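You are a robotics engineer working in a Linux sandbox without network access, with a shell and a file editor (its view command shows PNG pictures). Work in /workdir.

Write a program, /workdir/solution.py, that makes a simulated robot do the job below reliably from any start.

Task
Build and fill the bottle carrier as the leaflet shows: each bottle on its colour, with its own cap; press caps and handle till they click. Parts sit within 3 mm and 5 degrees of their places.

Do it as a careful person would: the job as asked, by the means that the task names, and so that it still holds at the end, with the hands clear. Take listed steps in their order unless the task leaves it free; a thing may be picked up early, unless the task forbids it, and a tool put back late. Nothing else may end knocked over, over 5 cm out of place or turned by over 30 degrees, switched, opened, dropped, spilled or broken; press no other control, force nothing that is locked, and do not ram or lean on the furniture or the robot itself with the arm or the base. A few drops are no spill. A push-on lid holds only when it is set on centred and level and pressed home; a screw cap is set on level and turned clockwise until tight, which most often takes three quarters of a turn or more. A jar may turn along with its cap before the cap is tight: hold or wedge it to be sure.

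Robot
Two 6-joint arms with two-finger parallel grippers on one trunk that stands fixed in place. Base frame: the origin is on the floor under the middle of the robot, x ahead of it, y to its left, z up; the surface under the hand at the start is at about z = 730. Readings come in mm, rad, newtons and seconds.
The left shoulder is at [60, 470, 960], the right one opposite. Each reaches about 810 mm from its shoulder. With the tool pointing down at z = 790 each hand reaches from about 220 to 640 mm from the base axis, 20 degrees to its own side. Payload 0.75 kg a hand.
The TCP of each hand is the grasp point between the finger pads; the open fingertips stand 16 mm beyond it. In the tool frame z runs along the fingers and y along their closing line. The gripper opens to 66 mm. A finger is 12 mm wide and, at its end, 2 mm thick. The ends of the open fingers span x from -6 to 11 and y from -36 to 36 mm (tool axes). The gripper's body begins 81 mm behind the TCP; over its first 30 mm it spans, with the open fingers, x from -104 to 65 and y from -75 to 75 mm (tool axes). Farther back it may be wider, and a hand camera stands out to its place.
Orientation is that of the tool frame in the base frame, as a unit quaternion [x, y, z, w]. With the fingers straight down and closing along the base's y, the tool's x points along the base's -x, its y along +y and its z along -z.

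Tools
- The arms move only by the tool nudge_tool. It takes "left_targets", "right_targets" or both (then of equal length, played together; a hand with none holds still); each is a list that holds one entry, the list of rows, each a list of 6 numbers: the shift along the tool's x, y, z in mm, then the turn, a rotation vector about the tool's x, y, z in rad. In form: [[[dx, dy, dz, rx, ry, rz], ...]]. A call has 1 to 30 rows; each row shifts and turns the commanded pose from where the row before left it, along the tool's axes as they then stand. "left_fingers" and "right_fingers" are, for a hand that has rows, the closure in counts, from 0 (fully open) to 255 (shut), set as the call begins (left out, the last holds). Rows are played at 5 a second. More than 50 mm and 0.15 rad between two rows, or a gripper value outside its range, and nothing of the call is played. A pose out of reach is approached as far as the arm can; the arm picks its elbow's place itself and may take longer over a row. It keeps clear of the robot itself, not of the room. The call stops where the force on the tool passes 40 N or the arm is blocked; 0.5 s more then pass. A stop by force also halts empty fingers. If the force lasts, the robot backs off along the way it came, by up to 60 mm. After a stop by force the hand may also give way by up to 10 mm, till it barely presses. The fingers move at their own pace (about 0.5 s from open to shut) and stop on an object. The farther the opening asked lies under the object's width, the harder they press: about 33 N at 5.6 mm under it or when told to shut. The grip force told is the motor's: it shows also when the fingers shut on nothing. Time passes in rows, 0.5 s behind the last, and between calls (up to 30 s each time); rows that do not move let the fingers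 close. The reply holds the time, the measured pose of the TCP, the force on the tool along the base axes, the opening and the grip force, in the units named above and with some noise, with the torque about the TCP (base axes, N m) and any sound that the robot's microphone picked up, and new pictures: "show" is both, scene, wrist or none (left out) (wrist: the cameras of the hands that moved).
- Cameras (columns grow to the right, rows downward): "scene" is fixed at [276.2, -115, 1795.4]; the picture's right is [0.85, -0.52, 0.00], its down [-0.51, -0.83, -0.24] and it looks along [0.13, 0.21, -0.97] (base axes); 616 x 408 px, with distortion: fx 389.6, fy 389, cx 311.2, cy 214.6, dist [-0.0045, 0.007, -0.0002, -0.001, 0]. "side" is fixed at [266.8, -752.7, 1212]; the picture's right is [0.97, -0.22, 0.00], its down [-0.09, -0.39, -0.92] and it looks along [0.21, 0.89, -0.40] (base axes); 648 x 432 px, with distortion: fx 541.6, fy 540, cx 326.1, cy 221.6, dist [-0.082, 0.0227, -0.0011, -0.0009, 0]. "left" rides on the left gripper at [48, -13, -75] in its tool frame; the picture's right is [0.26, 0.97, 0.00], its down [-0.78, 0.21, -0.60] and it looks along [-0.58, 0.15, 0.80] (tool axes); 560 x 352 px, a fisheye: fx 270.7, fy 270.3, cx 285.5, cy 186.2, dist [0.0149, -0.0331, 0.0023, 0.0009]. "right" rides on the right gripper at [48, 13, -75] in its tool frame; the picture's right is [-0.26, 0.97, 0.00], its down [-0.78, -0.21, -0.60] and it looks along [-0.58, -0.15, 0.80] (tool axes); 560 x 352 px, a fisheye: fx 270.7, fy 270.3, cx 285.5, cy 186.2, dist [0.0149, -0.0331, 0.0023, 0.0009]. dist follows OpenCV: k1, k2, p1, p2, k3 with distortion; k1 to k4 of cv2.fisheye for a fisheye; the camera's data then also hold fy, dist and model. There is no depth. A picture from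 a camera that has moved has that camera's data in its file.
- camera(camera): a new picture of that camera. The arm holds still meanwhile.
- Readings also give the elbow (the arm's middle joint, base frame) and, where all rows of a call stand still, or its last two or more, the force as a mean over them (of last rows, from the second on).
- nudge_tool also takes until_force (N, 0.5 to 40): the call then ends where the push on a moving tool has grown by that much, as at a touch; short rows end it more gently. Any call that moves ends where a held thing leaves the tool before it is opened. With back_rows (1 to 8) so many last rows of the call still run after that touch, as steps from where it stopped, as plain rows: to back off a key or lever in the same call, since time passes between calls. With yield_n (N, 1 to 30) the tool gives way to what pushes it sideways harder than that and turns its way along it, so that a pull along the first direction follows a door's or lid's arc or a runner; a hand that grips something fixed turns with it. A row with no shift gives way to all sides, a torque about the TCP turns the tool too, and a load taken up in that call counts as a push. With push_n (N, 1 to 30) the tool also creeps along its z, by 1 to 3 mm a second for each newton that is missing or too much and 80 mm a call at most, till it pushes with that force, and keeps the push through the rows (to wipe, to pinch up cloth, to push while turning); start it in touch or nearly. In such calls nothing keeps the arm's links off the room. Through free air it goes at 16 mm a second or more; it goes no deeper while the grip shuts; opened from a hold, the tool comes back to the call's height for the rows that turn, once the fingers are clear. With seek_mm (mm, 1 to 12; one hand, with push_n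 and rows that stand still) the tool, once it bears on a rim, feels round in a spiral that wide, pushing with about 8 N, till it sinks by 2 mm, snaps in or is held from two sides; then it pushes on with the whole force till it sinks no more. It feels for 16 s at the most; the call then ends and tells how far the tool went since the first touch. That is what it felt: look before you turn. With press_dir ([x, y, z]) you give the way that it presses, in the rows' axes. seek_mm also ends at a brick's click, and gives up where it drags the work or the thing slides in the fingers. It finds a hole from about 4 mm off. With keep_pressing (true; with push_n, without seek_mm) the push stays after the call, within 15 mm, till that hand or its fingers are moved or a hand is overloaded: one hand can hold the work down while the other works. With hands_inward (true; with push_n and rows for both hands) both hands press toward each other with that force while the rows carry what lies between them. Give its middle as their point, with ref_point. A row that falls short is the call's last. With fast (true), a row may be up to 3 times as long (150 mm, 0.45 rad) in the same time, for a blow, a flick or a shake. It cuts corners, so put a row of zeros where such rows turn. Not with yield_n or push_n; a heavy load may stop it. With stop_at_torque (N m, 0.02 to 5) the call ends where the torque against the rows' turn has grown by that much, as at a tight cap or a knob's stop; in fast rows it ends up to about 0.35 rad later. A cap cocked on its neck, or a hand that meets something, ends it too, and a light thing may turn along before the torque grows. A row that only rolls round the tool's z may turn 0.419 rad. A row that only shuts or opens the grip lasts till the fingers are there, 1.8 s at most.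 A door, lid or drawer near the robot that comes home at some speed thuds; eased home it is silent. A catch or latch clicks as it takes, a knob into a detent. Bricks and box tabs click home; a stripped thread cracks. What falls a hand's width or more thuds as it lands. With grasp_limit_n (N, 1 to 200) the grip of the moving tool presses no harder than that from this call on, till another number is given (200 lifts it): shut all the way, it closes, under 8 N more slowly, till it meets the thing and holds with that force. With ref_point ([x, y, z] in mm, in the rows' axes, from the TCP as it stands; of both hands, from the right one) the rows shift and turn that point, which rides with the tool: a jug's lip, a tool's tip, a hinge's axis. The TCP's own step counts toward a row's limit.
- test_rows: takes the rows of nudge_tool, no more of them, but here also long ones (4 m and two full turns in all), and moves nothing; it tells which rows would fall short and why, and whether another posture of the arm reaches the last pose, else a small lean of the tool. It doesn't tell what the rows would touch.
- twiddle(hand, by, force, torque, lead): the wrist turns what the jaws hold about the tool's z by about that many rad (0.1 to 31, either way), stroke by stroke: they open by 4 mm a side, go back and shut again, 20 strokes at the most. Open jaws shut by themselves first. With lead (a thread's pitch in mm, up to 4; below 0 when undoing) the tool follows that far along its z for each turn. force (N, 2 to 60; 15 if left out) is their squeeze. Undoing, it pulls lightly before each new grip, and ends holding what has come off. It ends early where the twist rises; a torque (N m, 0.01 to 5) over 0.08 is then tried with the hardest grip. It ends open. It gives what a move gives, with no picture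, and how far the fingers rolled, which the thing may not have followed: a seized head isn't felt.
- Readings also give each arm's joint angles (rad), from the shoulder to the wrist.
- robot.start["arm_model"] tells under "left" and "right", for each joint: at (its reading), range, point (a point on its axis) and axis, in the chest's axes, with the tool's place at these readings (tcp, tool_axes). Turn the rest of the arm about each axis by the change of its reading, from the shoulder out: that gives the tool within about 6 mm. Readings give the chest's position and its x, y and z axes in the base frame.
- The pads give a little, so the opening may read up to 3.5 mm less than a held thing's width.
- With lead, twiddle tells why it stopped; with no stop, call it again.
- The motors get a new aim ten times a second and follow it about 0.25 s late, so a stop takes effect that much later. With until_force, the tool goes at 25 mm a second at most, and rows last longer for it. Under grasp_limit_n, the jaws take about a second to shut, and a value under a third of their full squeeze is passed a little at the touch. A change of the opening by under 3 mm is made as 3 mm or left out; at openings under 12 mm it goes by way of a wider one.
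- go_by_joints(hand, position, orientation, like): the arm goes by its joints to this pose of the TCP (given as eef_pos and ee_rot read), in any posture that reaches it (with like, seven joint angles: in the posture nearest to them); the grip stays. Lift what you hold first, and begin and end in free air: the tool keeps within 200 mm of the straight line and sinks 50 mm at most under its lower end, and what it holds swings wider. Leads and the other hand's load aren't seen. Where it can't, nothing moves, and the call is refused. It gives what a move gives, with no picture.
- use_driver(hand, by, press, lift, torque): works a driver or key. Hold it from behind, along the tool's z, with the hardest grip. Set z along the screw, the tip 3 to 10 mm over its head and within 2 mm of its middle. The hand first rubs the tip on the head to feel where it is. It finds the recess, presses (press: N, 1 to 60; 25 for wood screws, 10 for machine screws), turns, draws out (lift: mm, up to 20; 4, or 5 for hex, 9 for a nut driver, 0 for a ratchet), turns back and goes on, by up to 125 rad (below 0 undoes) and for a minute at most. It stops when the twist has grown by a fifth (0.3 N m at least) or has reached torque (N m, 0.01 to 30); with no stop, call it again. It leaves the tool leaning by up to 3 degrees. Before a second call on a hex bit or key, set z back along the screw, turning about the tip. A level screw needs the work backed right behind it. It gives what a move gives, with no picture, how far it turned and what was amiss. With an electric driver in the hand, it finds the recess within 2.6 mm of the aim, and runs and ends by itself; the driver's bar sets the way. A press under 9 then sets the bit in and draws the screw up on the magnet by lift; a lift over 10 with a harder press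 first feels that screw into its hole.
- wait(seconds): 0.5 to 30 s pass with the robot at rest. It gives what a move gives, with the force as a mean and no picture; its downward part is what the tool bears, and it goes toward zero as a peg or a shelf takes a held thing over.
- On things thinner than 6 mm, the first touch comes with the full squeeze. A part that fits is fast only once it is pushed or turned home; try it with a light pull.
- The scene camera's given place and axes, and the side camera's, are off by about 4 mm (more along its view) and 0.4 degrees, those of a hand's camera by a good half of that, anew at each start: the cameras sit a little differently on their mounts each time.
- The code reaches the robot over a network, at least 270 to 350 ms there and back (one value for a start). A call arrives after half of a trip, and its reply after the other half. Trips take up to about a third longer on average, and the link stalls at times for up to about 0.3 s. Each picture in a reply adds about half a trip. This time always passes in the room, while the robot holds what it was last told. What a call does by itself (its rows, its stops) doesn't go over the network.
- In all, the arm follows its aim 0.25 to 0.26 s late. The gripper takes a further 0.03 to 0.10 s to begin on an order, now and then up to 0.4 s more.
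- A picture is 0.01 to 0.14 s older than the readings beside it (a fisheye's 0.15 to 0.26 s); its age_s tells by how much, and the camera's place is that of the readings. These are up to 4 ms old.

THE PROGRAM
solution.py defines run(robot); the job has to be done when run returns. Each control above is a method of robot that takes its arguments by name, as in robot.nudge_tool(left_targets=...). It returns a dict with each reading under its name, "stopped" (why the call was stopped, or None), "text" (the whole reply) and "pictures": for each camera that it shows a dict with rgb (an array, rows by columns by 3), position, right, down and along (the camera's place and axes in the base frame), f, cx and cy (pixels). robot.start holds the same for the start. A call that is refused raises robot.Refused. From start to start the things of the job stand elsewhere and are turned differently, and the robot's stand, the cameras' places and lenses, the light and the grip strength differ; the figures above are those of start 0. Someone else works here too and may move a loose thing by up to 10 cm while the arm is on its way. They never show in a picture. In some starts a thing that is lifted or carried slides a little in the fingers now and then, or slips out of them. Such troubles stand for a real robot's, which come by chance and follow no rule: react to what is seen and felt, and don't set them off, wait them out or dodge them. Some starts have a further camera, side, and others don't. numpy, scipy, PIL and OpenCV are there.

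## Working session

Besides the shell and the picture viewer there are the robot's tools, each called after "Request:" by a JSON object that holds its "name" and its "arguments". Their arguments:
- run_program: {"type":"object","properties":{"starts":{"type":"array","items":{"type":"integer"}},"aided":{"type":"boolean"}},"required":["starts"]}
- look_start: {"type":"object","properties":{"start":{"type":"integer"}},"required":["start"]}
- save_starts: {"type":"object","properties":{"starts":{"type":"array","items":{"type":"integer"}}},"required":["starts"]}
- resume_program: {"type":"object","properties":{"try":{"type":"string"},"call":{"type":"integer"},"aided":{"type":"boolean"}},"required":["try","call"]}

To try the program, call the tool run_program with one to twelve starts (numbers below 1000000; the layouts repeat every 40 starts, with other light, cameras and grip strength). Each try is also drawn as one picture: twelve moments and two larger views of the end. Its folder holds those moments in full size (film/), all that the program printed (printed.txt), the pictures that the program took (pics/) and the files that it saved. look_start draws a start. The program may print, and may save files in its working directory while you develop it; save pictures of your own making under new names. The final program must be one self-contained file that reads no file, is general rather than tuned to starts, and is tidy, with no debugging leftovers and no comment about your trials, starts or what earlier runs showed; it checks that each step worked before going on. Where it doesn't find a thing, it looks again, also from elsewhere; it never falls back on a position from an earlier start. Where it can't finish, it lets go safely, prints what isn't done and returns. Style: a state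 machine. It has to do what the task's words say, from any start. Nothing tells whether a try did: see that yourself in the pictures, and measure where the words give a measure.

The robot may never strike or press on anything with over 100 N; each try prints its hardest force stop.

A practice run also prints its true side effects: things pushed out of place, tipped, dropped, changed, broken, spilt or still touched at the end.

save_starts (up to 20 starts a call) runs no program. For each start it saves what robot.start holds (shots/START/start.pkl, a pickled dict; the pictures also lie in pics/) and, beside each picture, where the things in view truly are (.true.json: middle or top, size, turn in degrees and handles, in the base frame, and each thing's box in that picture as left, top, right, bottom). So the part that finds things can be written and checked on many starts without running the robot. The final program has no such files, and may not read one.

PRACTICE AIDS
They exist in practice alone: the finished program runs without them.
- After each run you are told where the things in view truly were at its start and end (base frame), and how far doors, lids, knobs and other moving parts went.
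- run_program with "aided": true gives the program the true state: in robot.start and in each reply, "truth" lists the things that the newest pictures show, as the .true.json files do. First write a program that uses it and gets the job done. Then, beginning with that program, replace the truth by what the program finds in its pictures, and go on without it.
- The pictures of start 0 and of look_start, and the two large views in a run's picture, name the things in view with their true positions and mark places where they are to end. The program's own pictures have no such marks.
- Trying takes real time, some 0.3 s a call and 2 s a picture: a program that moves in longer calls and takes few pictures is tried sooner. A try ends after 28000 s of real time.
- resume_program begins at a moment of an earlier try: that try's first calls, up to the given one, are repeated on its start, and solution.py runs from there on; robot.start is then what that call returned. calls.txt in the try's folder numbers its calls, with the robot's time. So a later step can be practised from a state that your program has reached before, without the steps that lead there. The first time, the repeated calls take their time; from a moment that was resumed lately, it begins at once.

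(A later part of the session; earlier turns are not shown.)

```bash
cd /workdir; ls; ls runs dev; wc -l src/*.py; cat src/a_geometry.py src/b_shapes.py
```

```text
dev
pics
runs
shots
solution.py
src
start0
view
dev:
_all.py
b1.py
b2.py
build.sh
c1.py
e2.py
e3.py
e4.py
e5.py
err5.pkl
ev.py
exp_base.py
fake.py
fing.pkl
geo.py
lag.py
lag2.py
lib.py
log.sh
m1.py
m2.py
m3.py
m4.py
m5.py
m6.py
m7.py
m8.py
m9.py
mont.py
off.py
plot.py
poses1.pkl
poses2.pkl
poses4.pkl
st.py
t1.pkl
t1.py
t2.py
t3.py
t4.py
wrap.py

runs:
003_start0
004_start0
005_start0
005_start3
005_start4
006_start0
007_start0
008_start0
009_start0
010_start1
010_start2
010_start3
011_start1
011_start2
011_start5
011_start8
012_start1
012_start2
012_start5
013_start8
  104 src/a_geometry.py
  266 src/b_shapes.py
  329 src/c_belief.py
  306 src/d_arm.py
  134 src/e_parts.py
  483 src/f_job.py
 1622 total
"""Builds and fills the bottle carrier with two arms.

The arms' readings are a few degrees off, so one Kalman filter holds the joint offsets, the camera mounts and the
poses of all things, and every picture refines it by fitting the things' edges. A state machine draws the carrier to
where both arms reach it and then takes the parts through the leaflet's steps, checking each before it goes on.
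Lengths are in mm, angles in degrees unless they are joint angles, and poses are 4 x 4 matrices.
"""
from contextlib import contextmanager
from functools import lru_cache
from itertools import pairwise, product

import cv2
import numpy as np
from scipy.spatial import ConvexHull
from scipy.spatial.transform import Rotation

TABLE = 730.0
COLOURS = ("red", "orange", "yellow", "green", "blue", "purple")
HUES = {"red": (0, 10), "orange": (26, 9), "yellow": (54, 10), "green": (138, 28), "blue": (216, 14),
        "purple": (265, 16), "wood": (31, 12)}
inv = np.linalg.inv
norm = np.linalg.norm


# ---------------------------------------------------------------------------------------------------- poses

def shift(x=0.0, y=0.0, z=0.0):
    pose = np.eye(4)
    pose[:3, 3] = x, y, z
    return pose


def turn(axis, degrees):
    i, j = {"x": (1, 2), "y": (2, 0), "z": (0, 1)}[axis]
    pose = np.eye(4)
    pose[i, i] = pose[j, j] = np.cos(np.radians(degrees))
    pose[j, i] = np.sin(np.radians(degrees))
    pose[i, j] = -pose[j, i]
    return pose


def screw(step):
    """The pose of a shift and a rotation vector."""
    pose = shift(*step[:3])
    pose[:3, :3] = cv2.Rodrigues(np.array(step[3:], float))[0]
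    return pose


def unscrew(pose):
    return np.r_[pose[:3, 3], Rotation.from_matrix(pose[:3, :3]).as_rotvec()]


def apply(pose, points):
    return np.asarray(points, float) @ pose[:3, :3].T + pose[:3, 3]


def adjoint(pose):
    """Takes a small motion in the pose's own axes to the same motion in its parent's."""
    out = np.zeros((6, 6))
    out[:3, :3] = out[3:, 3:] = pose[:3, :3]
    out[:3, 3:] = np.cross(pose[:3, 3], pose[:3, :3].T).T
    return out


def unit(vectors):
    return vectors / (norm(vectors, axis=-1, keepdims=True) + 1e-12)


def wrap(degrees):
    return (degrees + 180) % 360 - 180


def heading(vector):
    return np.degrees(np.arctan2(vector[1], vector[0]))


def slant(pose):
    """How far the pose's z axis leans from straight up."""
    return np.degrees(np.arccos(np.clip(pose[2, 2], -1, 1)))


def gap(a, b):
    """The distance and the angle between two poses."""
    step = unscrew(inv(a) @ b)
    return norm(step[:3]), np.degrees(norm(step[3:]))


def spread(xy=0.0, z=0.0, tilt=0.0, yaw=0.0):
    return np.array([xy, xy, z, *np.radians([tilt, tilt, yaw])])


def pointing(point, yaw, tilt=0.0):
    """The tool at a point with its fingers down, leaning so that they point towards the heading yaw."""
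    return shift(*point) @ turn("z", yaw) @ turn("y", 180 - tilt)


def fingertips(point, yaw, tilt=0.0):
    """Like pointing, with the middle of the fingertips at the point."""
    return pointing(point, yaw, tilt) @ shift(-2.5, 0, -16.9)


def upright(pose, height):
    """The pose stood upright at a height."""
    return shift(*pose[:2, 3], height) @ turn("z", heading(pose[:3, 0]))


# ---------------------------------------------------------------------------------------------------- shapes

def circle(centre, radius, count):
    angles = (np.arange(count) + 0.5) * 2 * np.pi / count
    return np.asarray(centre, float) + radius * np.c_[np.cos(angles), np.sin(angles), 0 * angles]


def along(a, b, step, trim=1.5):
    """Points on a line, as fractions of it."""
    length = norm(np.subtract(b, a))
    count = max(2, round(length / step))
    trim = min(trim / length, 0.25)
    return trim + (np.arange(count)[:, None] + 0.5) / count * (1 - 2 * trim)


class Shape:
    """What a thing shows in a picture (edges, outlines of round parts, colours) and the convex solids it fills."""

    def __init__(self):
        self.edges = np.zeros((0, 6))
        self.tubes = np.zeros((0, 8))
        self.planes = np.zeros((0, 4))
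        self.starts = []
        self.skin = np.zeros((0, 3))
        self.patches = []

    def line(self, a, b, step=5.0):
        run = np.subtract(b, a, dtype=float)
        points = a + along(a, b, step) * run
        self.edges = np.r_[self.edges, np.c_[points, np.tile(unit(run), (len(points), 1))]]

    def loop(self, corners, step=5.0):
        for a, b in zip(corners, np.roll(corners, 1, 0)):
            self.line(a, b, step)

    def ring(self, centre, radius, count=24):
        points = circle(centre, radius, count)
        self.edges = np.r_[self.edges, np.c_[points, np.cross([0, 0, 1], points - centre) / radius]]

    def tube(self, a, b, radius_a, radius_b, step=5.0):
        run = np.subtract(b, a, dtype=float)
        t = along(a, b, step, 0.5)
        rows = np.c_[a + t * run, np.tile(unit(run), (len(t), 1)), radius_a + t * (radius_b - radius_a),
                     0 * t + (radius_b - radius_a) / norm(run)]
        self.tubes = np.r_[self.tubes, rows]

    def solid(self, corners):
        corners = np.asarray(corners, float)
        hull = ConvexHull(corners)
        self.starts.append(len(self.planes))
        self.planes = np.r_[self.planes, np.unique(hull.equations.round(4), axis=0)]
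        pairs = {tuple(sorted(pair)) for face in hull.simplices for pair in zip(face, np.roll(face, 1))}
        skin = [corners]
        for a, b in corners[np.array(sorted(pairs))]:
            skin.append(np.linspace(a, b, min(int(norm(b - a) / 14), 20) + 2)[1:-1])
        skin = np.vstack(skin)
        self.skin = np.r_[self.skin, skin[np.unique(np.round(skin / 4), axis=0, return_index=True)[1]]]

    def box(self, low, high):
        self.solid(list(product(*zip(low, high))))

    def barrel(self, x, y, profile):
        self.solid(np.vstack([circle((x, y, z), radius, 12) for z, radius in profile]))

    def patch(self, colour, points, weight):
        """Points that show the colour, or with a negative weight points that should not."""
        self.patches.append((colour, np.asarray(points, float), weight))

    def outline(self, eye):
        """Points on the edges as seen from the eye, and the edges' directions there."""
        centre, axis, radius, slope = self.tubes[:, :3], self.tubes[:, 3:6], self.tubes[:, 6:7], self.tubes[:, 7:]
        rise = ((eye - centre) * axis).sum(1, keepdims=True)
        toward = eye - centre - rise * axis
        cosine = (radius + slope * rise) / (norm(toward, axis=1, keepdims=True) + 1e-9)
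        seen = abs(cosine[:, 0]) < 0.9
        sideways = np.cross(axis, unit(toward)) * np.sqrt(np.maximum(1 - cosine ** 2, 0))
        points, directions = [self.edges[:, :3]], [self.edges[:, 3:]]
        for side in (-1, 1):
            outward = cosine * unit(toward) + side * sideways
            points.append((centre + radius * outward)[seen])
            directions.append(unit(axis + slope * outward)[seen])
        return np.vstack(points), np.vstack(directions)

    def hides(self, eye, points, margin):
        """Which points lie behind the solids, grown by the margin."""
        at_eye = self.planes[:, :3] @ eye + self.planes[:, 3] - margin
        change = (points - eye) @ self.planes[:, :3].T + 1e-9
        crossing = -at_eye / change
        enter = np.maximum.reduceat(np.where(change < 0, crossing, 0), self.starts, axis=1)
        leave = np.minimum.reduceat(np.where(change > 0, crossing, 1), self.starts, axis=1)
        return ((enter < np.minimum(leave, 1)) & (enter > 0)).any(1)

    def bounds(self):
        middle = (self.skin.min(0) + self.skin.max(0)) / 2
        return middle, norm(self.skin - middle, axis=1).max()

    def distance(self, points):
        """A lower bound of each point's distance from the solids."""
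        heights = points @ self.planes[:, :3].T + self.planes[:, 3]
        return np.maximum.reduceat(heights, self.starts, axis=-1).min(-1)


def rectangle(x, y, z):
    return np.array([(x[0], y[0], z), (x[1], y[0], z), (x[1], y[1], z), (x[0], y[1], z)], float)


def field(x, y, z, count):
    return [(a, b, z) for a in np.linspace(*x, count[0]) for b in np.linspace(*y, count[1])]


FLOOR, WALL_TOP, WALL_X, WALL_Y, WALL = 7.2, 49.7, 94.0, 64.0, 7.6
DOTS = {colour: (64.0 * (i % 3 - 1), 33.0 if i < 3 else -33.0) for i, colour in enumerate(COLOURS)}
SOCKET_X = 110.5


def carrier_shape():
    """The origin is under the middle of the dots, x is the long way and the plate's holder is at -y."""
    shape = Shape()
    x, y = WALL_X + WALL, WALL_Y + WALL
    for z in (FLOOR, WALL_TOP):
        shape.loop(rectangle((-WALL_X, WALL_X), (-WALL_Y, WALL_Y), z), 6)
    for z in (0, WALL_TOP):
        shape.loop(rectangle((-x, x), (-y, y), z), 6)
    for corner in rectangle((-x, x), (-y, y), 0):
        shape.line(corner, corner + [0, 0, WALL_TOP])
    for colour, dot in DOTS.items():
        shape.ring((*dot, FLOOR), 16.9)
        shape.patch(colour, circle((*dot, FLOOR), 9, 5), 1 / 6)
        shape.patch(colour, circle((*dot, FLOOR), 25, 6), -1 / 9)
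    shape.patch("wood", field((-32, 32), (-33, 33), FLOOR, (2, 3)), 0.2)
    shape.box((-x, -y, 0), (x, y, FLOOR))
    shape.box((-28, -81, 7), (28, -y, 37))
    for side in (-1, 1):
        shape.box((-x, side * WALL_Y, 0), (x, side * y, WALL_TOP))
        shape.box((side * WALL_X, -y, 0), (side * x, y, WALL_TOP))
        shape.ring((side * SOCKET_X, 0, 50), 9, 16)
        shape.barrel(side * SOCKET_X, 0, [(15, 9), (50, 9)])
    return shape


def board_shape(length, thickness, height, slots=(), slot_span=(0, 0)):
    """The origin is the middle of the lower edge."""
    shape = Shape()
    x, y = (-length / 2, length / 2), (-thickness / 2, thickness / 2)
    for z in (0, height):
        shape.loop(rectangle(x, y, z), 4)
    for corner in rectangle(x, y, 0):
        shape.line(corner, corner + [0, 0, height], 3)
    for slot in slots:
        shape.edges = shape.edges[(abs(shape.edges[:, 0] - slot) > 7) | (abs(shape.edges[:, 2] - slot_span[0]) > 30)]
        for side, face in product((-3, 3), y):
            shape.line((slot + side, face, slot_span[0]), (slot + side, face, slot_span[1]), 4)
    shape.box((x[0], y[0], 0), (x[1], y[1], height))
    return shape


BOTTLE = ((0, 25.0), (76, 25.1), (81, 24.3), (87, 21.4), (94.3, 16.4))
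NECK_RADIUS, BOTTLE_TOP = 13.5, 104.0


def bottle_shape(colour):
    shape = Shape()
    for (low, low_radius), (high, high_radius) in pairwise(BOTTLE):
        shape.tube((0, 0, low), (0, 0, high), low_radius, high_radius, 4)
    shape.tube((0, 0, 96), (0, 0, BOTTLE_TOP - 1), NECK_RADIUS, NECK_RADIUS, 2.5)
    shape.ring((0, 0, 0), 25, 32)
    shape.ring((0, 0, BOTTLE_TOP - 0.3), 13.1)
    shape.ring((0, 0, BOTTLE_TOP), 11, 28)
    shape.barrel(0, 0, BOTTLE)
    shape.barrel(0, 0, [(94, NECK_RADIUS), (BOTTLE_TOP - 0.3, NECK_RADIUS)])
    inside = [circle((0, 0, z), radius, 6) for z, radius in ((25, 18), (50, 18), (78, 18), (98, 10))]
    shape.patch(colour, np.vstack(inside), 1)
    shape.patch(colour, np.r_[circle((0, 0, 115), 45, 8), circle((0, 0, -5), 45, 8)], -0.8)
    return shape


CAP_RADIUS, CAP_TOP = 17.4, 15.2


def cap_shape(colour):
    shape = Shape()
    shape.ring((0, 0, CAP_TOP - 0.2), 16.6, 32)
    shape.ring((0, 0, 0), CAP_RADIUS, 32)
    shape.tube((0, 0, 0), (0, 0, CAP_TOP - 1), CAP_RADIUS, CAP_RADIUS, 3)
    shape.barrel(0, 0, [(0, CAP_RADIUS), (CAP_TOP - 2, CAP_RADIUS), (CAP_TOP - 0.2, 16.4)])
    shape.patch(colour, np.r_[circle((0, 0, CAP_TOP), 12, 8), circle((0, 0, 5), 12, 8)], 1)
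    shape.patch(colour, circle((0, 0, 8), 30, 12), -1)
    return shape


HANDLE_HEIGHT = 148.3


def handle_shape():
    """The origin is midway between the ends of the legs."""
    shape = Shape()
    rod, bend, grip = 3.7, 27.0, 9.1
    arc = np.radians(np.linspace(0, 90, 5))
    for side in (-1, 1):
        knee = np.c_[side * (SOCKET_X - bend + bend * np.cos(arc)), 0 * arc, HANDLE_HEIGHT - bend + bend * np.sin(arc)]
        for a, b in pairwise([(side * SOCKET_X, 0, 0), *knee, (side * 50, 0, HANDLE_HEIGHT)]):
            shape.tube(a, b, rod, rod)
            shape.solid([np.add(end, corner) for end in (a, b) for corner in np.r_[np.eye(3), -np.eye(3)] * rod])
    shape.tube((-46, 0, HANDLE_HEIGHT), (46, 0, HANDLE_HEIGHT), grip, grip, 4)
    shape.solid([(x, u, HANDLE_HEIGHT + v) for x in (-50, 50) for u, v, _ in circle((0, 0, 0), grip, 8)])
    shape.patch("wood", field((-40, 40), (0, 0), HANDLE_HEIGHT, (7, 1)), 0.3)
    return shape


TRAY_FLOOR, TRAY_RIM = 6.0, 13.8


def tray_shape(x, y):
    shape = Shape()
    shape.loop(rectangle(x, y, TRAY_RIM), 6)
    corner_gap = norm(shape.edges[:, None, :3] - rectangle(x, y, TRAY_RIM), axis=2).min(1)
    shape.edges = shape.edges[corner_gap > 12]
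    shape.box((x[0] + 3, y[0] + 3, 0), (x[1] - 3, y[1] - 3, TRAY_FLOOR - 1))
    for end, inward in ((0, 4), (1, -4)):
        shape.box((x[end], y[0], 4), (x[end] + inward, y[1], TRAY_RIM))
        shape.box((x[0], y[end], 4), (x[1], y[end] + inward, TRAY_RIM))
    return shape


def kit_shape():
    """The blue tray. The origin is under the middle of the long divider."""
    shape = tray_shape((-128.5, 128.5), (-144, 82.5))
    shape.patch("blue", field((-115, 115), (-132, 70), TRAY_FLOOR, (7, 7)), 1)
    shape.patch("blue", np.r_[field((-145, 145), (-135, 75), TRAY_FLOOR, (2, 6)),
                              field((-120, 120), (-160, 100), TRAY_FLOOR, (6, 2))], -1)
    for side in (-1, 1):
        shape.barrel(side * SOCKET_X, 54.5, [(5, 9), (31, 9)])
    return shape


def room_shape():
    """The table, the robot's own stand and the leaflet beyond the work."""
    shape = Shape()
    shape.box((-500, -1000, TABLE - 300), (1000, 1000, TABLE - 1))
    shape.box((-500, -700, TABLE - 1), (178, 700, 833))
    shape.box((720, -700, TABLE - 1), (1000, 700, 1100))
    shape.skin = shape.skin[:1]
    return shape


@lru_cache(maxsize=None)
def gripper_shape(width):
    """The hand in the tool frame, with the finger edges that its own camera sees."""
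    shape = Shape()
    for side in (-1, 1):
        def finger(x, y, z):
            return x, side * (width / 2 + y), z
        shape.line(finger(-2.6, 0.15, 15), finger(-19.6, 4.95, -31), 3)
        shape.line(finger(7.8, 3.75, 15), finger(14, 17.25, -16), 3)
        shape.line(finger(-1.6, 0.15, 16.9), finger(6.8, 0.15, 16.9), 1.5)
        shape.tube(finger(19.25, 17, -48.15), finger(19.25, 25, -48.15), 7.4, 7.4, 2)
        sections = ((16.9, -2, 7.4, 0, 2.5), (-33, -20.4, 17.3, 5.2, 24.5), (-72, -30, 17, 7, 27))
        shape.solid([finger(x, y, z) for z, x0, x1, y0, y1 in sections for x in (x0, x1) for y in (y0, y1)])
        shape.solid([finger(19.25 + u, y, -48.15 + v) for u, v, _ in circle((0, 0, 0), 7.4, 8) for y in (6, 27)])
    shape.box((-22, -76, -97), (22, 76, -72))
    shape.box((-118, -26, -136), (-40, 26, -92))
    shape.box((-40, -35, -215), (35, 35, -97))
    shape.box((22, -24, -90), (63, 24, -68))
    return shape
```

```bash
cd /workdir; cat src/c_belief.py
```

```text
# ---------------------------------------------------------------------------------------------------- belief

class Body:
    """A rigid thing, placed relative to its parent. It owns six entries of the belief."""

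    def __init__(self, belief, name, shape=None, parent=None, local=None, doubt=None):
        self.belief, self.name, self.shape, self.parent = belief, name, shape, parent
        self.local, self.sightings = local, 0
        self.span = belief.add(self, spread() if doubt is None else doubt)

    @property
    def known(self):
        return self.local is not None

    def pose(self):
        return self.parent.pose() @ self.local if self.parent else self.local

    def rides(self, other):
        return self.parent is not None and (self.parent is other or self.parent.rides(other))

    def motions(self):
        """The small motion of the body in the base frame for each entry of the belief."""
        out = self.parent.motions() if self.parent else np.zeros((6, len(self.belief.cov)))
        out[:, self.span] += adjoint(self.pose())
        return out

    def corrected(self, step):
        return self.local @ screw(step)

    def loosen(self, doubt, axes=None):
        """Allows that the body has moved a little, along and about its own axes or the given ones."""
        lever = (np.eye(6) if axes is None else adjoint(inv(self.pose()) @ axes)) * doubt
        self.belief.cov[self.span, self.span] += lever @ lever.T

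    def reset(self, parent, local, doubt):
        """Forgets what was known of the body's place."""
        self.parent, self.local = parent, local
        self.belief.cov[self.span] = self.belief.cov[:, self.span] = 0
        self.loosen(doubt)

    def attach(self, parent):
        """Leaves the body where it is, to move with another parent from now on."""
        pose, motions = self.pose(), self.motions()
        self.parent, self.local = parent, inv(parent.pose()) @ pose if parent else pose
        change = np.eye(len(self.belief.cov))
        change[self.span] = adjoint(inv(pose)) @ (motions - parent.motions() if parent else motions)
        self.belief.cov = change @ self.belief.cov @ change.T


class View:
    """A picture, made ready for finding edges and colours in it."""

    def __init__(self, picture, camera):
        self.lens, self.camera = picture, camera
        rgb = picture["rgb"].astype(np.float32)
        self.image = cv2.GaussianBlur(rgb * (190 / np.percentile(rgb.max(2), 85)), (0, 0), 0.6)
        self.hsv = cv2.cvtColor(self.image, cv2.COLOR_RGB2HSV)
        dx, dy = cv2.Sobel(self.image, -1, 1, 0) / 8, cv2.Sobel(self.image, -1, 0, 1) / 8
        xx, xy, yy = (dx * dx).sum(2), (dx * dy).sum(2), (dy * dy).sum(2)
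        self.grain = np.dstack([xx - yy, 2 * xy]) / (xx + yy + 60)[..., None]
        self.maps = {}

    def project(self, points):
        """Pixels of points given in the camera's own axes."""
        x, y, z = np.moveaxis(points, -1, 0)
        k = self.lens["dist"]
        if self.lens["model"] == "fisheye":
            radius = np.hypot(x, y) + 1e-9
            angle = np.minimum(np.arctan2(radius, z), 1.45)
            scale = angle * np.polyval([*k[3::-1], 1], angle ** 2) / radius
            u, v = x * scale, y * scale
        else:
            x, y = np.clip([x, y] / np.maximum(z, 1), -1.5, 1.5)
            square = x * x + y * y
            scale = np.polyval([k[4], k[1], k[0], 1], square)
            u = x * scale + 2 * k[2] * x * y + k[3] * (square + 2 * x * x)
            v = y * scale + 2 * k[3] * x * y + k[2] * (square + 2 * y * y)
        return np.stack([self.lens["f"] * u + self.lens["cx"], self.lens["fy"] * v + self.lens["cy"]], -1)

    def pixels(self, points):
        return self.project(apply(inv(self.camera.pose()), points))

    def slopes(self, points):
        """How the points' pixels move with a small motion in the base frame: n x 2 x 6."""
        moved = self.pixels(points[:, None] + np.r_[np.zeros((1, 3)), 0.05 * np.eye(3)])
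        slope = (moved[:, 1:] - moved[:, :1]).swapaxes(1, 2) / 0.05
        return np.concatenate([slope, np.cross(points[:, None], slope)], 2)

    def inside(self, pixels):
        height, width = self.image.shape[:2]
        framed = ((pixels > 3) & (pixels < [width - 4, height - 4])).all(-1)
        if self.lens["model"] == "fisheye":
            framed &= norm(pixels - [self.lens["cx"], self.lens["cy"]], axis=-1) < self.lens["f"]
        return framed

    def colour(self, name):
        """The saturation of the pixels that have this hue."""
        if name not in self.maps:
            hue, width = HUES[name]
            match = np.exp(-0.5 * (wrap(self.hsv[..., 0] - hue) / width) ** 2)
            self.maps[name] = match * self.hsv[..., 1] * np.clip(self.hsv[..., 2] / 25 - 1, 0, 1)
        return self.maps[name]

    def directions(self, blur):
        """Edges as vectors of twice their normal's angle, smeared so wide."""
        if blur not in self.maps:
            self.maps[blur] = cv2.GaussianBlur(self.grain, (0, 0), blur) * np.hypot(1, blur / 1.5)
        return self.maps[blur]

    def nearest_edges(self, pixels, normals, reach):
        """For each pixel the offset along its normal of the best edge within reach, and that edge's strength."""
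        offsets = np.arange(-reach - 1, reach + 1.01, 0.5)
        across = pixels[:, None] + offsets[:, None] * normals[:, None]
        tangents = normals[:, None, ::-1] * [1, -1]
        profile = sum(sample(self.image, across + side * tangents, cv2.INTER_CUBIC) for side in (-1.5, 0, 1.5)) / 3
        strength = norm(profile[:, 2:] - profile[:, :-2], axis=2)
        before, here, after = strength[:, :-2], strength[:, 1:-1], strength[:, 2:]
        offsets = offsets[2:-2]
        merit = np.where((here >= before) & (here > after), np.sqrt(here) * np.exp(-(offsets / reach) ** 2), 0)
        best = np.arange(len(pixels)), merit.argmax(1)
        fraction = 0.25 * (before - after)[best] / np.minimum((before - 2 * here + after)[best], -1e-6)
        return offsets[best[1]] + np.clip(fraction, -0.5, 0.5), np.where(merit[best] > 0, here[best], 0)


def sample(image, pixels, method=cv2.INTER_LINEAR):
    return cv2.remap(image, pixels.astype(np.float32), None, method)


class Sighting:
    """The edges and colour patches of one body that one view should show."""

    def __init__(self, view, body):
        self.view, self.body = view, body
        pose, eye = body.pose(), view.camera.pose()[:3, 3]
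        points, directions = body.shape.outline(apply(inv(pose), eye))
        shown = body.belief.visible(view, apply(pose, points), body)
        pixels = view.pixels(apply(pose, points))
        tangents = view.pixels(apply(pose, points + directions)) - pixels
        shown &= norm(tangents, axis=1) > 0.3 * view.lens["f"] / norm(apply(pose, points) - eye, axis=1)
        self.points, self.normals = points[shown], unit(tangents[shown])[:, ::-1] * [1, -1]
        self.patches = []
        for colour, points, weight in body.shape.patches:
            shown = body.belief.visible(view, apply(pose, points), body, solid=False)
            if shown.any():
                self.patches.append((colour, points[shown], weight / len(points)))

    def motions(self):
        return self.body.motions() - self.view.camera.motions()

    def pixels(self, points, motions=None):
        """Where the points show, also after each of some small motions."""
        points = apply(self.body.pose(), points)
        pixels = self.view.pixels(points)
        if motions is None:
            return pixels
        return pixels + (motions @ self.view.slopes(points).reshape(-1, 6).T).reshape(len(motions), -1, 2)

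    def merit(self, motions, blur):
        """How well the picture agrees with the body after each of the small motions."""
        x, y = self.normals.T
        found = sample(self.view.directions(blur), self.pixels(self.points, motions))
        total = (found * np.c_[x * x - y * y, 2 * x * y]).sum(2).mean(1)
        for colour, points, weight in self.patches:
            total += weight * sample(self.view.colour(colour), self.pixels(points, motions)).sum(1)
        return total

    def hue(self):
        """The mean colour match of the patches that should show a colour."""
        found = [sample(self.view.colour(colour), self.pixels(points)[None])[0]
                 for colour, points, weight in self.patches if weight > 0]
        return np.concatenate(found).mean() if found else 1.0


class Belief:
    """All bodies and the joint covariance of the errors in their poses."""

    def __init__(self):
        self.bodies = []
        self.cov = np.zeros((0, 0))
        self.random = np.random.default_rng(0)

    def add(self, body, doubt):
        span = slice(len(self.cov), len(self.cov) + 6)
        self.bodies.append(body)
        self.cov = np.pad(self.cov, (0, 6))
        self.cov[span, span] = np.diag(np.square(doubt))
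        return span

    def solids(self, skip=()):
        return [body for body in self.bodies if body.shape and body.known and body not in skip]

    def visible(self, view, points, owner, solid=True):
        """Which points of a body the view shows, clear of the outlines of other bodies."""
        shown = view.inside(view.pixels(points))
        eye = view.camera.pose()[:3, 3]
        for body in self.solids(() if solid else (owner,)):
            if shown.any():
                back = inv(body.pose())
                margin = -0.4 if body is owner else 1.2
                shown[shown] = ~body.shape.hides(apply(back, eye), apply(back, points[shown]), margin)
        return shown

    def exposure(self, body, view):
        """The share of the body that is in the picture with nothing else before it."""
        core = 0.7 * body.shape.skin + 0.3 * body.shape.skin.mean(0)
        return self.visible(view, apply(body.pose(), core), body, solid=False).mean()

    def save(self):
        return self.cov.copy(), [(body.parent, body.local) for body in self.bodies]

    def restore(self, saved):
        self.cov = saved[0].copy()
        for body, (parent, local) in zip(self.bodies, saved[1]):
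            body.parent, body.local = parent, local

    def correct(self, step):
        for body in self.bodies:
            if body.known:
                body.local = body.corrected(step[body.span])

    def likeliest(self, sightings):
        """Draws errors from the belief and narrows them down to the one that best explains the pictures."""
        motions = np.vstack([sighting.motions() for sighting in sightings])
        scale = np.tile([1, 1, 1, 200, 200, 200], len(sightings))[:, None]
        variances, axes = np.linalg.eigh((scale * motions) @ self.cov @ (scale * motions).T)
        keep = variances > 1e-3
        basis = self.cov @ (scale * motions).T @ axes[:, keep] / np.sqrt(variances[keep])
        draws = self.random.standard_normal((1500, keep.sum()))
        shares = np.sqrt([len(sighting.points) for sighting in sightings])
        for _ in range(7):
            moves = np.split(draws @ (motions @ basis).T, len(sightings), 1)
            width = max(np.median(norm(s.pixels(s.points[::5], m[:50]).std(0), axis=1))
                        for s, m in zip(sightings, moves))
            blur = 6.0 if width > 16 else 3.5 if width > 7 else 2.0 if width > 3 else 1.0
            merit = np.average([s.merit(m, blur) for s, m in zip(sightings, moves)], 0, shares)
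            elite = draws[np.argsort(0.004 * (draws ** 2).sum(1) - merit)[:25]]
            if width < 1.5:
                break
            noise = self.random.standard_normal((500, len(elite))) @ (elite - elite.mean(0)) / len(elite) ** 0.5
            draws = np.r_[elite, elite[self.random.integers(10, size=500)] + 0.6 * noise]
        return basis @ elite[:5].mean(0)

    def observe(self, body, views, least=0.45):
        """Fits the body to the pictures. Returns the share of its edges that matched; a poor fit changes nothing."""
        def sight():
            return [s for s in (Sighting(view, body) for view in views) if len(s.points) >= 12]

        saved, sightings = self.save(), sight()
        if not sightings:
            return None
        total = self.likeliest(sightings)
        self.correct(total)
        for reach in (4.0, 3.0, 2.0, 1.5):
            if reach > 2:
                sightings = sight() or sightings
            matches = []
            for s in sightings:
                pixels = s.pixels(s.points)
                offsets, strength = s.view.nearest_edges(pixels, s.normals, reach)
                matches.append((pixels + offsets[:, None] * s.normals, np.clip(strength / 8 - 0.3, 0, 1)))
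            for _ in range(2):
                information, pull, hits = 0, 0, []
                for s, (targets, trust) in zip(sightings, matches):
                    points = apply(body.pose(), s.points)
                    pixels = s.view.pixels(points)
                    misses = ((targets - pixels) * s.normals).sum(1)
                    rows = (s.view.slopes(points) * s.normals[..., None]).sum(1)
                    noise = 0.4 ** 2 + 0.25 ** 2 * (rows[:, :3] ** 2).sum(1)
                    weights = trust / (1 + (3 * misses / reach) ** 2) / noise * min(1, 40 / len(points))
                    bias = np.c_[0.2 * s.normals, 0.003 * ((pixels - pixels.mean(0)) * s.normals).sum(1)]
                    terms = np.c_[rows, misses]
                    shared = bias.T * weights @ terms
                    sums = terms.T * weights @ terms - shared.T @ inv(bias.T * weights @ bias + np.eye(3)) @ shared
                    motions = s.motions()
                    information = information + motions.T @ sums[:6, :6] @ motions
                    pull = pull + motions.T @ sums[:6, 6]
                    hits.append((abs(misses) < 0.9) & (trust > 0.15))
                cov = np.linalg.solve(np.eye(len(total)) + self.cov @ information, self.cov)
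                step = cov @ (pull + information @ total) - total
                self.correct(step)
                total += step
        self.cov = (cov + cov.T) / 2
        quality = np.concatenate(hits).mean() * min(1, max(s.hue() for s in sightings) / 0.25)
        if quality < least:
            self.restore(saved)
        return quality

    def candidates(self, body, view, poses, count):
        """The few of many poses at which the picture's colours suit the body best and nothing else is."""
        def placed(points):
            return np.einsum("kij,nj->kni", poses[:, :3, :3], points) + poses[:, None, :3, 3]

        def suits(colour, points):
            pixels = view.pixels(placed(points))
            return np.concatenate([sample(smooth[colour], block) for block in np.array_split(pixels, 8)]).mean(1)

        smooth = {colour: cv2.GaussianBlur(view.colour(colour), (0, 0), 2) for colour, _, _ in body.shape.patches}
        middle = body.shape.skin.mean(0)[None]
        poses = poses[self.visible(view, placed(middle)[:, 0], body, solid=False)]
        if len(poses) < 8:
            return []
        merit = sum(weight * suits(colour, points) for colour, points, weight in body.shape.patches)
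        marks, found = placed(body.shape.skin[:: len(body.shape.skin) // 4]), []
        while len(found) < count and merit.max() > 0.1:
            found.append(poses[merit.argmax()])
            merit[norm(marks - marks[merit.argmax()], axis=2).max(1) < 30] = 0
        return found

    def discover(self, body, view, pose, doubt):
        """Puts the body where a picture roughly shows it, which ties its errors to those of that camera."""
        body.reset(None, pose, doubt)
        rows = view.slopes(apply(pose, body.shape.skin)).reshape(-1, 6) @ (body.motions() - view.camera.motions())
        information = rows.T @ rows / len(rows) * 6 / 5.0 ** 2
        self.cov = np.linalg.solve(np.eye(len(self.cov)) + self.cov @ information, self.cov)

    def clearance(self, movers, poses, skip=()):
        """The least distance from the other bodies of shapes that ride on a frame, for each pose of that frame."""
        least = np.full(len(poses), 60.0)
        for shape, offset in movers:
            middle, radius = shape.bounds()
            for body in self.solids(skip):
                relative = inv(body.pose()) @ np.asarray(poses) @ offset
                near = body.shape.distance(relative[:, :3] @ np.r_[middle, 1]) < radius + least
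                for i in np.flatnonzero(near):
                    least[i] = min(least[i], body.shape.distance(apply(relative[i], shape.skin)).min(),
                                   shape.distance(apply(inv(relative[i]), body.shape.skin)).min())
        return least
```

```bash
cd /workdir; cat src/d_arm.py
```

```text
# ---------------------------------------------------------------------------------------------------- arms

UPPER_ARM, FOREARM, HAND = np.array([59.5, 0, 300.0]), 300.0, 199.8


class Linkage(Body):
    """The joints of one arm, in the frame of its shoulder. The belief holds the offsets of their readings."""

    DOUBT = np.radians([1, 0.5, 0.5, 3, 2.5, 3.5])

    def __init__(self, belief, shoulder):
        mounting = Body(belief, "shoulder", local=shift(*shoulder), doubt=spread(4, 2, 0.2))
        super().__init__(belief, "linkage", None, mounting, np.zeros(6), self.DOUBT)
        self.angles, self.latest = np.zeros(6), (None, None)

    def chain(self, angles):
        """The frames of the six joints and the tool."""
        offsets = (0, 0, 0), (0, 0, 0), UPPER_ARM, (0, 0, FOREARM), (0, 0, 0), (0, 0, 0)
        frames = [np.eye(4)]
        for offset, axis, angle in zip(offsets, "zyyzyz", np.degrees(angles)):
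            frames.append(frames[-1] @ shift(*offset) @ turn(axis, angle))
        return np.array(frames[1:] + [frames[-1] @ shift(z=HAND)])

    def solve(self, pose):
        """The joint angles for a pose of the tool. The elbow is stretched out where the pose is too far."""
        wrist = apply(pose, (0, 0, -HAND))
        upper, crook = norm(UPPER_ARM), np.arctan2(UPPER_ARM[0], UPPER_ARM[2])
        cosine = (wrist @ wrist - upper ** 2 - FOREARM ** 2) / (2 * upper * FOREARM)
        bend, waist = np.arccos(min(cosine, 1)), np.arctan2(wrist[1], wrist[0])
        lift = (np.arctan2(norm(wrist[:2]), wrist[2]) - crook
                - np.arctan2(FOREARM * np.sin(bend), upper + FOREARM * np.cos(bend)))
        rest = turn("y", -np.degrees(lift + bend + crook)) @ turn("z", -np.degrees(waist)) @ pose
        return np.array([waist, lift, bend + crook, np.arctan2(rest[1, 2], rest[0, 2]),
                         np.arccos(np.clip(rest[2, 2], -1, 1)), np.arctan2(rest[2, 1], -rest[2, 0])])

    def frames(self):
        """The true frames of the joints and the tool, in the base frame."""
        angles = tuple(self.angles + self.local)
        if angles != self.latest[0]:
            self.latest = angles, self.chain(angles)
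        return self.parent.pose() @ self.latest[1]

    def axes(self):
        """The small motion in the base frame for a turn of each joint."""
        return np.array([adjoint(frame)[:, k] for frame, k in zip(self.frames(), (5, 4, 4, 5, 4, 5))]).T

    def pose(self):
        return self.frames()[-1]

    def motions(self):
        out = self.parent.motions()
        out[:, self.span] = self.axes()
        return out

    def corrected(self, step):
        return self.local + step

    def doubt_more(self):
        self.belief.cov[self.span, self.span] += np.diag(np.square(0.06 * self.DOUBT))


class Forearm(Body):
    def __init__(self, belief, linkage):
        shape = Shape()
        shape.box((-36, -36, -FOREARM - 30), (36, 36, 25))
        super().__init__(belief, "forearm", shape, linkage, np.eye(4))

    def pose(self):
        return self.parent.frames()[3]


def camera_pose(picture):
    pose = shift(*picture["position"])
    pose[:3, :3] = Rotation.from_matrix(np.c_[picture["right"], picture["down"], picture["along"]]).as_matrix()
    return pose


class Setback(Exception):
    """A step did not go as planned."""


class Arm:
    """One arm with its hand and camera. All its poses are true ones, as far as the belief knows."""

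    PLAY = spread(0.4, 0.4, 0.1, 0.1)
    STIFFNESS = np.array([170e3, 320e3, 300e3, 35e3, 115e3, 35e3])
    JITTER = np.radians([0.05, 0.06, 0.08, 0.15, 0.15, 0.2])
    OPEN = 66.0

    def __init__(self, robot, belief, name):
        self.robot, self.belief, self.name = robot, belief, name
        self.side = 1 if name == "left" else -1
        self.shoulder = np.array([60.0, 470.0 * self.side, 960.0])
        self.linkage = Linkage(belief, self.shoulder)
        self.hand = Body(belief, name + " hand", None, self.linkage, np.eye(4), self.PLAY)
        self.forearm = Forearm(belief, self.linkage)
        self.limbs = self.hand, self.forearm
        mount = inv(shift(*self.shoulder) @ self.reading(robot.start)) @ camera_pose(robot.start["pictures"][name])
        self.camera = Body(belief, name, None, self.hand, mount, spread(1.4, 2.8, 0.3, 0.3))
        self.eye = View(robot.start["pictures"][name], self.camera)
        self.lags = np.radians([[0.13, 0.37, 0.85, 0.2, 0.2, 0.17], [-0.13, 0.03, 0.0, -0.17, -0.2, -0.17]])
        self.rising = np.ones(6, int)
        self.command = self.reading(robot.start)
        self.opening = None
        self.clicks = 0
        self.linkage.angles = self.linkage.solve(self.command)
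        self.read(robot.start)

    def reading(self, reply):
        pose = shift(*(reply[self.name + "_eef_pos"] - self.shoulder))
        pose[:3, :3] = Rotation.from_quat(reply[self.name + "_ee_rot"]).as_matrix()
        return pose

    def read(self, reply):
        """Takes in new readings. What the offsets leave unexplained changes as the arm moves."""
        before = self.linkage.pose()
        self.linkage.angles = self.linkage.solve(self.reading(reply))
        distance, angle = gap(before, self.linkage.pose())
        kept = np.exp(-distance / 150 - angle / 25)
        self.hand.local = screw(kept * unscrew(self.hand.local))
        self.belief.cov[self.hand.span] *= kept
        self.belief.cov[:, self.hand.span] *= kept
        self.hand.loosen(self.PLAY * np.sqrt(1 - kept ** 2))
        self.width = reply[self.name + "_grip_width"]
        self.hand.shape = gripper_shape(round(self.width * 2) / 2)
        self.clicks += "click" in reply.get("text", "").lower()

    def pose(self):
        return self.hand.pose()

    def pads(self):
        """The tool's axes at the place where the fingers pinch."""
        return self.pose() @ shift(2.5, 0, 14)

    def view(self):
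        return View(self.robot.camera(camera=self.name)["pictures"][self.name], self.camera)

    def joints(self, pose):
        """The readings at which the hand is truly at the pose."""
        return self.linkage.solve(inv(self.linkage.parent.pose()) @ pose @ inv(self.hand.local)) - self.linkage.local

    @contextmanager
    def imagine(self, pose):
        """Lets the belief have the hand at the pose for a while."""
        angles, self.linkage.angles = self.linkage.angles, self.joints(pose)
        try:
            yield
        finally:
            self.linkage.angles = angles

    def room(self, poses, width=None, skip=()):
        """The clearance of the forearm, the hand and what it carries at each of the poses."""
        movers = [(self.hand.shape if width is None else gripper_shape(width), np.eye(4))]
        movers += [(body.shape, inv(self.pose()) @ body.pose()) for body in self.belief.solids(skip)
                   if body.rides(self.hand)]
        skip = [*skip, *self.limbs, *(body for body in self.belief.bodies if body.rides(self.hand))]
        forearms = [self.linkage.parent.pose() @ self.linkage.chain(self.joints(pose) + self.linkage.local)[3]
                    for pose in poses]
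        return np.minimum(self.belief.clearance(movers, poses, skip),
                          self.belief.clearance([(self.forearm.shape, np.eye(4))], forearms, skip))

    def facing(self, target, yaw, elevation, distance):
        """The pose in which the camera looks at the target, past the tips of the fingers."""
        tool = pointing((0, 0, 0), yaw, 71 - elevation)
        sight = apply(turn("z", yaw) @ turn("y", elevation), (distance, 0, 0))
        return shift(*(target - sight - apply(tool, self.camera.local[:3, 3]))) @ tool

    def strain(self, pose):
        """How awkward the pose is for the arm: about 0 to 1, and infinite where it is out of reach."""
        _, lift, elbow, twist, wrist, roll = np.degrees(self.joints(pose))
        if not (34 < elbow < 160 and lift < 68 and abs(twist) < 120 and 18 < wrist < 120 and abs(roll) < 165):
            return np.inf
        return (max(0, 50 - elbow) / 25) ** 2 + (twist / 120) ** 2 + (roll / 180) ** 2 + (max(0, 40 - wrist) / 30) ** 2

    def raised(self, pose, height):
        """The pose lifted to a height, and drawn in as far as the arm needs for that."""
        pose = shift(z=max(0, height - pose[2, 3])) @ pose
        while norm(reach := apply(pose, (0, 0, -HAND)) - self.shoulder) > 590 and norm(reach[:2]) > 100:
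            pose = shift(*(-5 * unit(reach[:2]))) @ pose
        return pose

    def between(self, a, b, step=35.0):
        """Poses from a to b: the wrist goes straight and the hand swings the way round that its joint allows."""
        turned = np.degrees(self.joints(b) - self.joints(a))
        *_, z, w = Rotation.from_matrix(b[:3, :3] @ a[:3, :3].T).as_quat()
        swing = turned[0] - turned[5] + wrap(2 * np.degrees(np.arctan2(z, w)) - turned[0] + turned[5])
        rest = unscrew(inv(a) @ turn("z", -swing) @ b) * [0, 0, 0, 1, 1, 1]
        wrists = apply(a, (0, 0, -HAND)), apply(b, (0, 0, -HAND))
        angle = np.hypot(swing, np.degrees(norm(rest)))
        count = int(max(gap(a, b)[0] / step, angle / min(7.5, step / 2))) + 1
        poses = []
        for t in np.arange(1, count + 1) / count:
            pose = turn("z", t * swing) @ a @ screw(t * rest)
            pose[:3, 3] = (1 - t) * wrists[0] + t * wrists[1] + HAND * pose[:3, 2]
            poses.append(pose)
        return poses

    def path(self, poses, step=35.0):
        """Poses to pass in even steps, with a gentle start and end."""
        way = [self.pose()] + [pose for a, b in pairwise([self.pose(), *poses]) for pose in self.between(a, b, step)]
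        for _ in range(2):
            for index in (-1, 1):
                a, b = (way[-1], way[-2]) if index < 0 else way[:2]
                if max(gap(a, b) / np.array([8, 2])) > 1:
                    way.insert(index, a @ screw(0.35 * unscrew(inv(a) @ b)))
        return way[1:]

    def lag(self, angles):
        """How far each joint comes to rest from its aim, after falling and after rising. The shoulder's lag grows
        with the weight that it bears."""
        elbow = apply(turn("y", np.degrees(angles[1])), UPPER_ARM)[0]
        moment = 0.02 * elbow + 0.0114 * FOREARM * np.sin(angles[1] + angles[2])
        return self.lags + moment * np.radians([[0, 0.22, 0, 0, 0, 0], [0, 0.03, 0, 0, 0, 0]])

    def anchor(self):
        """Sets the commanded pose afresh, to where it keeps the arm as it stands."""
        angles = self.linkage.angles - self.lag(self.linkage.angles).mean(0)
        self.command = self.linkage.chain(angles)[-1]
        like = np.insert(angles * [-self.side, 1, 1, -self.side, 1, -self.side], 2, 0)
        orientation = Rotation.from_matrix(self.command[:3, :3]).as_quat()
        position = self.command[:3, 3] + self.shoulder
        try:
            self.read(self.robot.go_by_joints(hand=self.name, position=position.tolist(),
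                                              orientation=orientation.tolist(), like=like.tolist()))
        except self.robot.Refused:
            self.command = self.linkage.chain(self.linkage.angles)[-1]

    def play(self, rows, **options):
        for first in range(0, len(rows), 30):
            reply = self.robot.nudge_tool(**{self.name + "_targets": [rows[first:first + 30]]}, **options)
            self.read(reply)
            if reply["stopped"]:
                self.anchor()
                raise Setback(f"the {self.name} arm was stopped: {reply['stopped']}")

    def move(self, *poses, step=35.0, free=True, force=(0, 0, 0)):
        """Moves through the poses. Each joint is led by the lag that friction gives it in the way that it turns,
        and by what it yields to the force that the fingertips are to exert. In free air the lags are learnt."""
        tips = apply(self.pose(), (0, 0, 17))
        yielding = self.linkage.axes().T @ np.r_[force, np.cross(tips, force)] / self.STIFFNESS
        rows, passed, turned = [], self.linkage.angles, False
        for pose in self.path(poses, step):
            angles = self.joints(pose)
            turning = abs(angles - passed) > self.JITTER
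            self.rising = np.where(turning, angles > passed, self.rising)
            passed, turned = np.where(turning, angles, passed), turned | turning
            command = self.linkage.chain(angles - self.lag(angles)[self.rising, range(6)] + yielding)[-1]
            distance, angle = gap(self.command, command)
            for left in range(int(max(distance / 48, angle / 8.3)) + 1, 0, -1):
                row = unscrew(inv(self.command) @ command) / left
                rows.append(row.tolist())
                self.command = self.command @ screw(row)
        self.play(rows)
        if free:
            surprise = np.clip(self.linkage.angles - angles, -0.008, 0.008)
            self.lags[self.rising, range(6)] += turned * surprise * [0.5, 0.5, 0.35, 0.3, 0.3, 0.3]

    def settle(self, pose, tolerance=0.6, point=(0, 0, 17)):
        """Moves to the pose and corrects till a point of the hand is that near its place."""
        for _ in range(5):
            self.move(pose)
            if norm(apply(self.pose(), point) - apply(pose, point)) < tolerance:
                return

    def travel(self, goal, skip=()):
        """Takes the hand to the goal, over whatever is in between."""
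        start = self.pose()
        ends = self.room([start, goal], skip=skip)
        if ends[1] < 0:
            raise Setback(f"the {self.name} arm has no room where it is to go")
        needed = 18 if gap(start, goal)[0] > 70 else min(18, *ends - 2)
        routes = [[goal]] + [[self.raised(start, height), self.raised(goal, height), goal]
                             for height in max(start[2, 3], goal[2, 3]) + np.arange(0, 260, 20)]
        for route in routes:
            crossing = self.between(*(route[:2] if route[1:] else (start, goal)), 20)
            if self.room(crossing, skip=skip).min() >= needed:
                if not route[1:] or self.room(self.between(*route[1:], 20), skip=skip).min() > min(ends[1] - 3, 10):
                    return self.move(*route)
        raise Setback(f"the {self.name} arm has no free way")

    def back_off(self, height):
        self.move(self.raised(self.pose(), self.pose()[2, 3] + height))

    def park(self):
        home = pointing((300, 330 * self.side, 1000), -30 * self.side)
        if gap(self.pose(), home)[0] > 20:
            self.travel(home)

    def watch(self, target, yaw, elevation, distance):
        """Points the camera at the target, from as near to this side as the arm has room."""
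        for extra, swing in product((0, 40, 80), (0, -15, 15, -30, 30, -50, 50)):
            pose = self.facing(target, yaw + swing, elevation, distance + extra)
            if self.strain(pose) < 2 and self.room([pose])[0] > 30:
                self.fingers(self.OPEN)
                self.travel(pose)
                return True
        return False

    def fingers(self, width, force=200):
        if width == self.opening:
            return
        self.opening = width
        closure = int(np.clip((self.OPEN - width) / 0.259, 0, 255))
        self.play([[0.0] * 6] * 2, **{self.name + "_fingers": closure, "grasp_limit_n": force})
```

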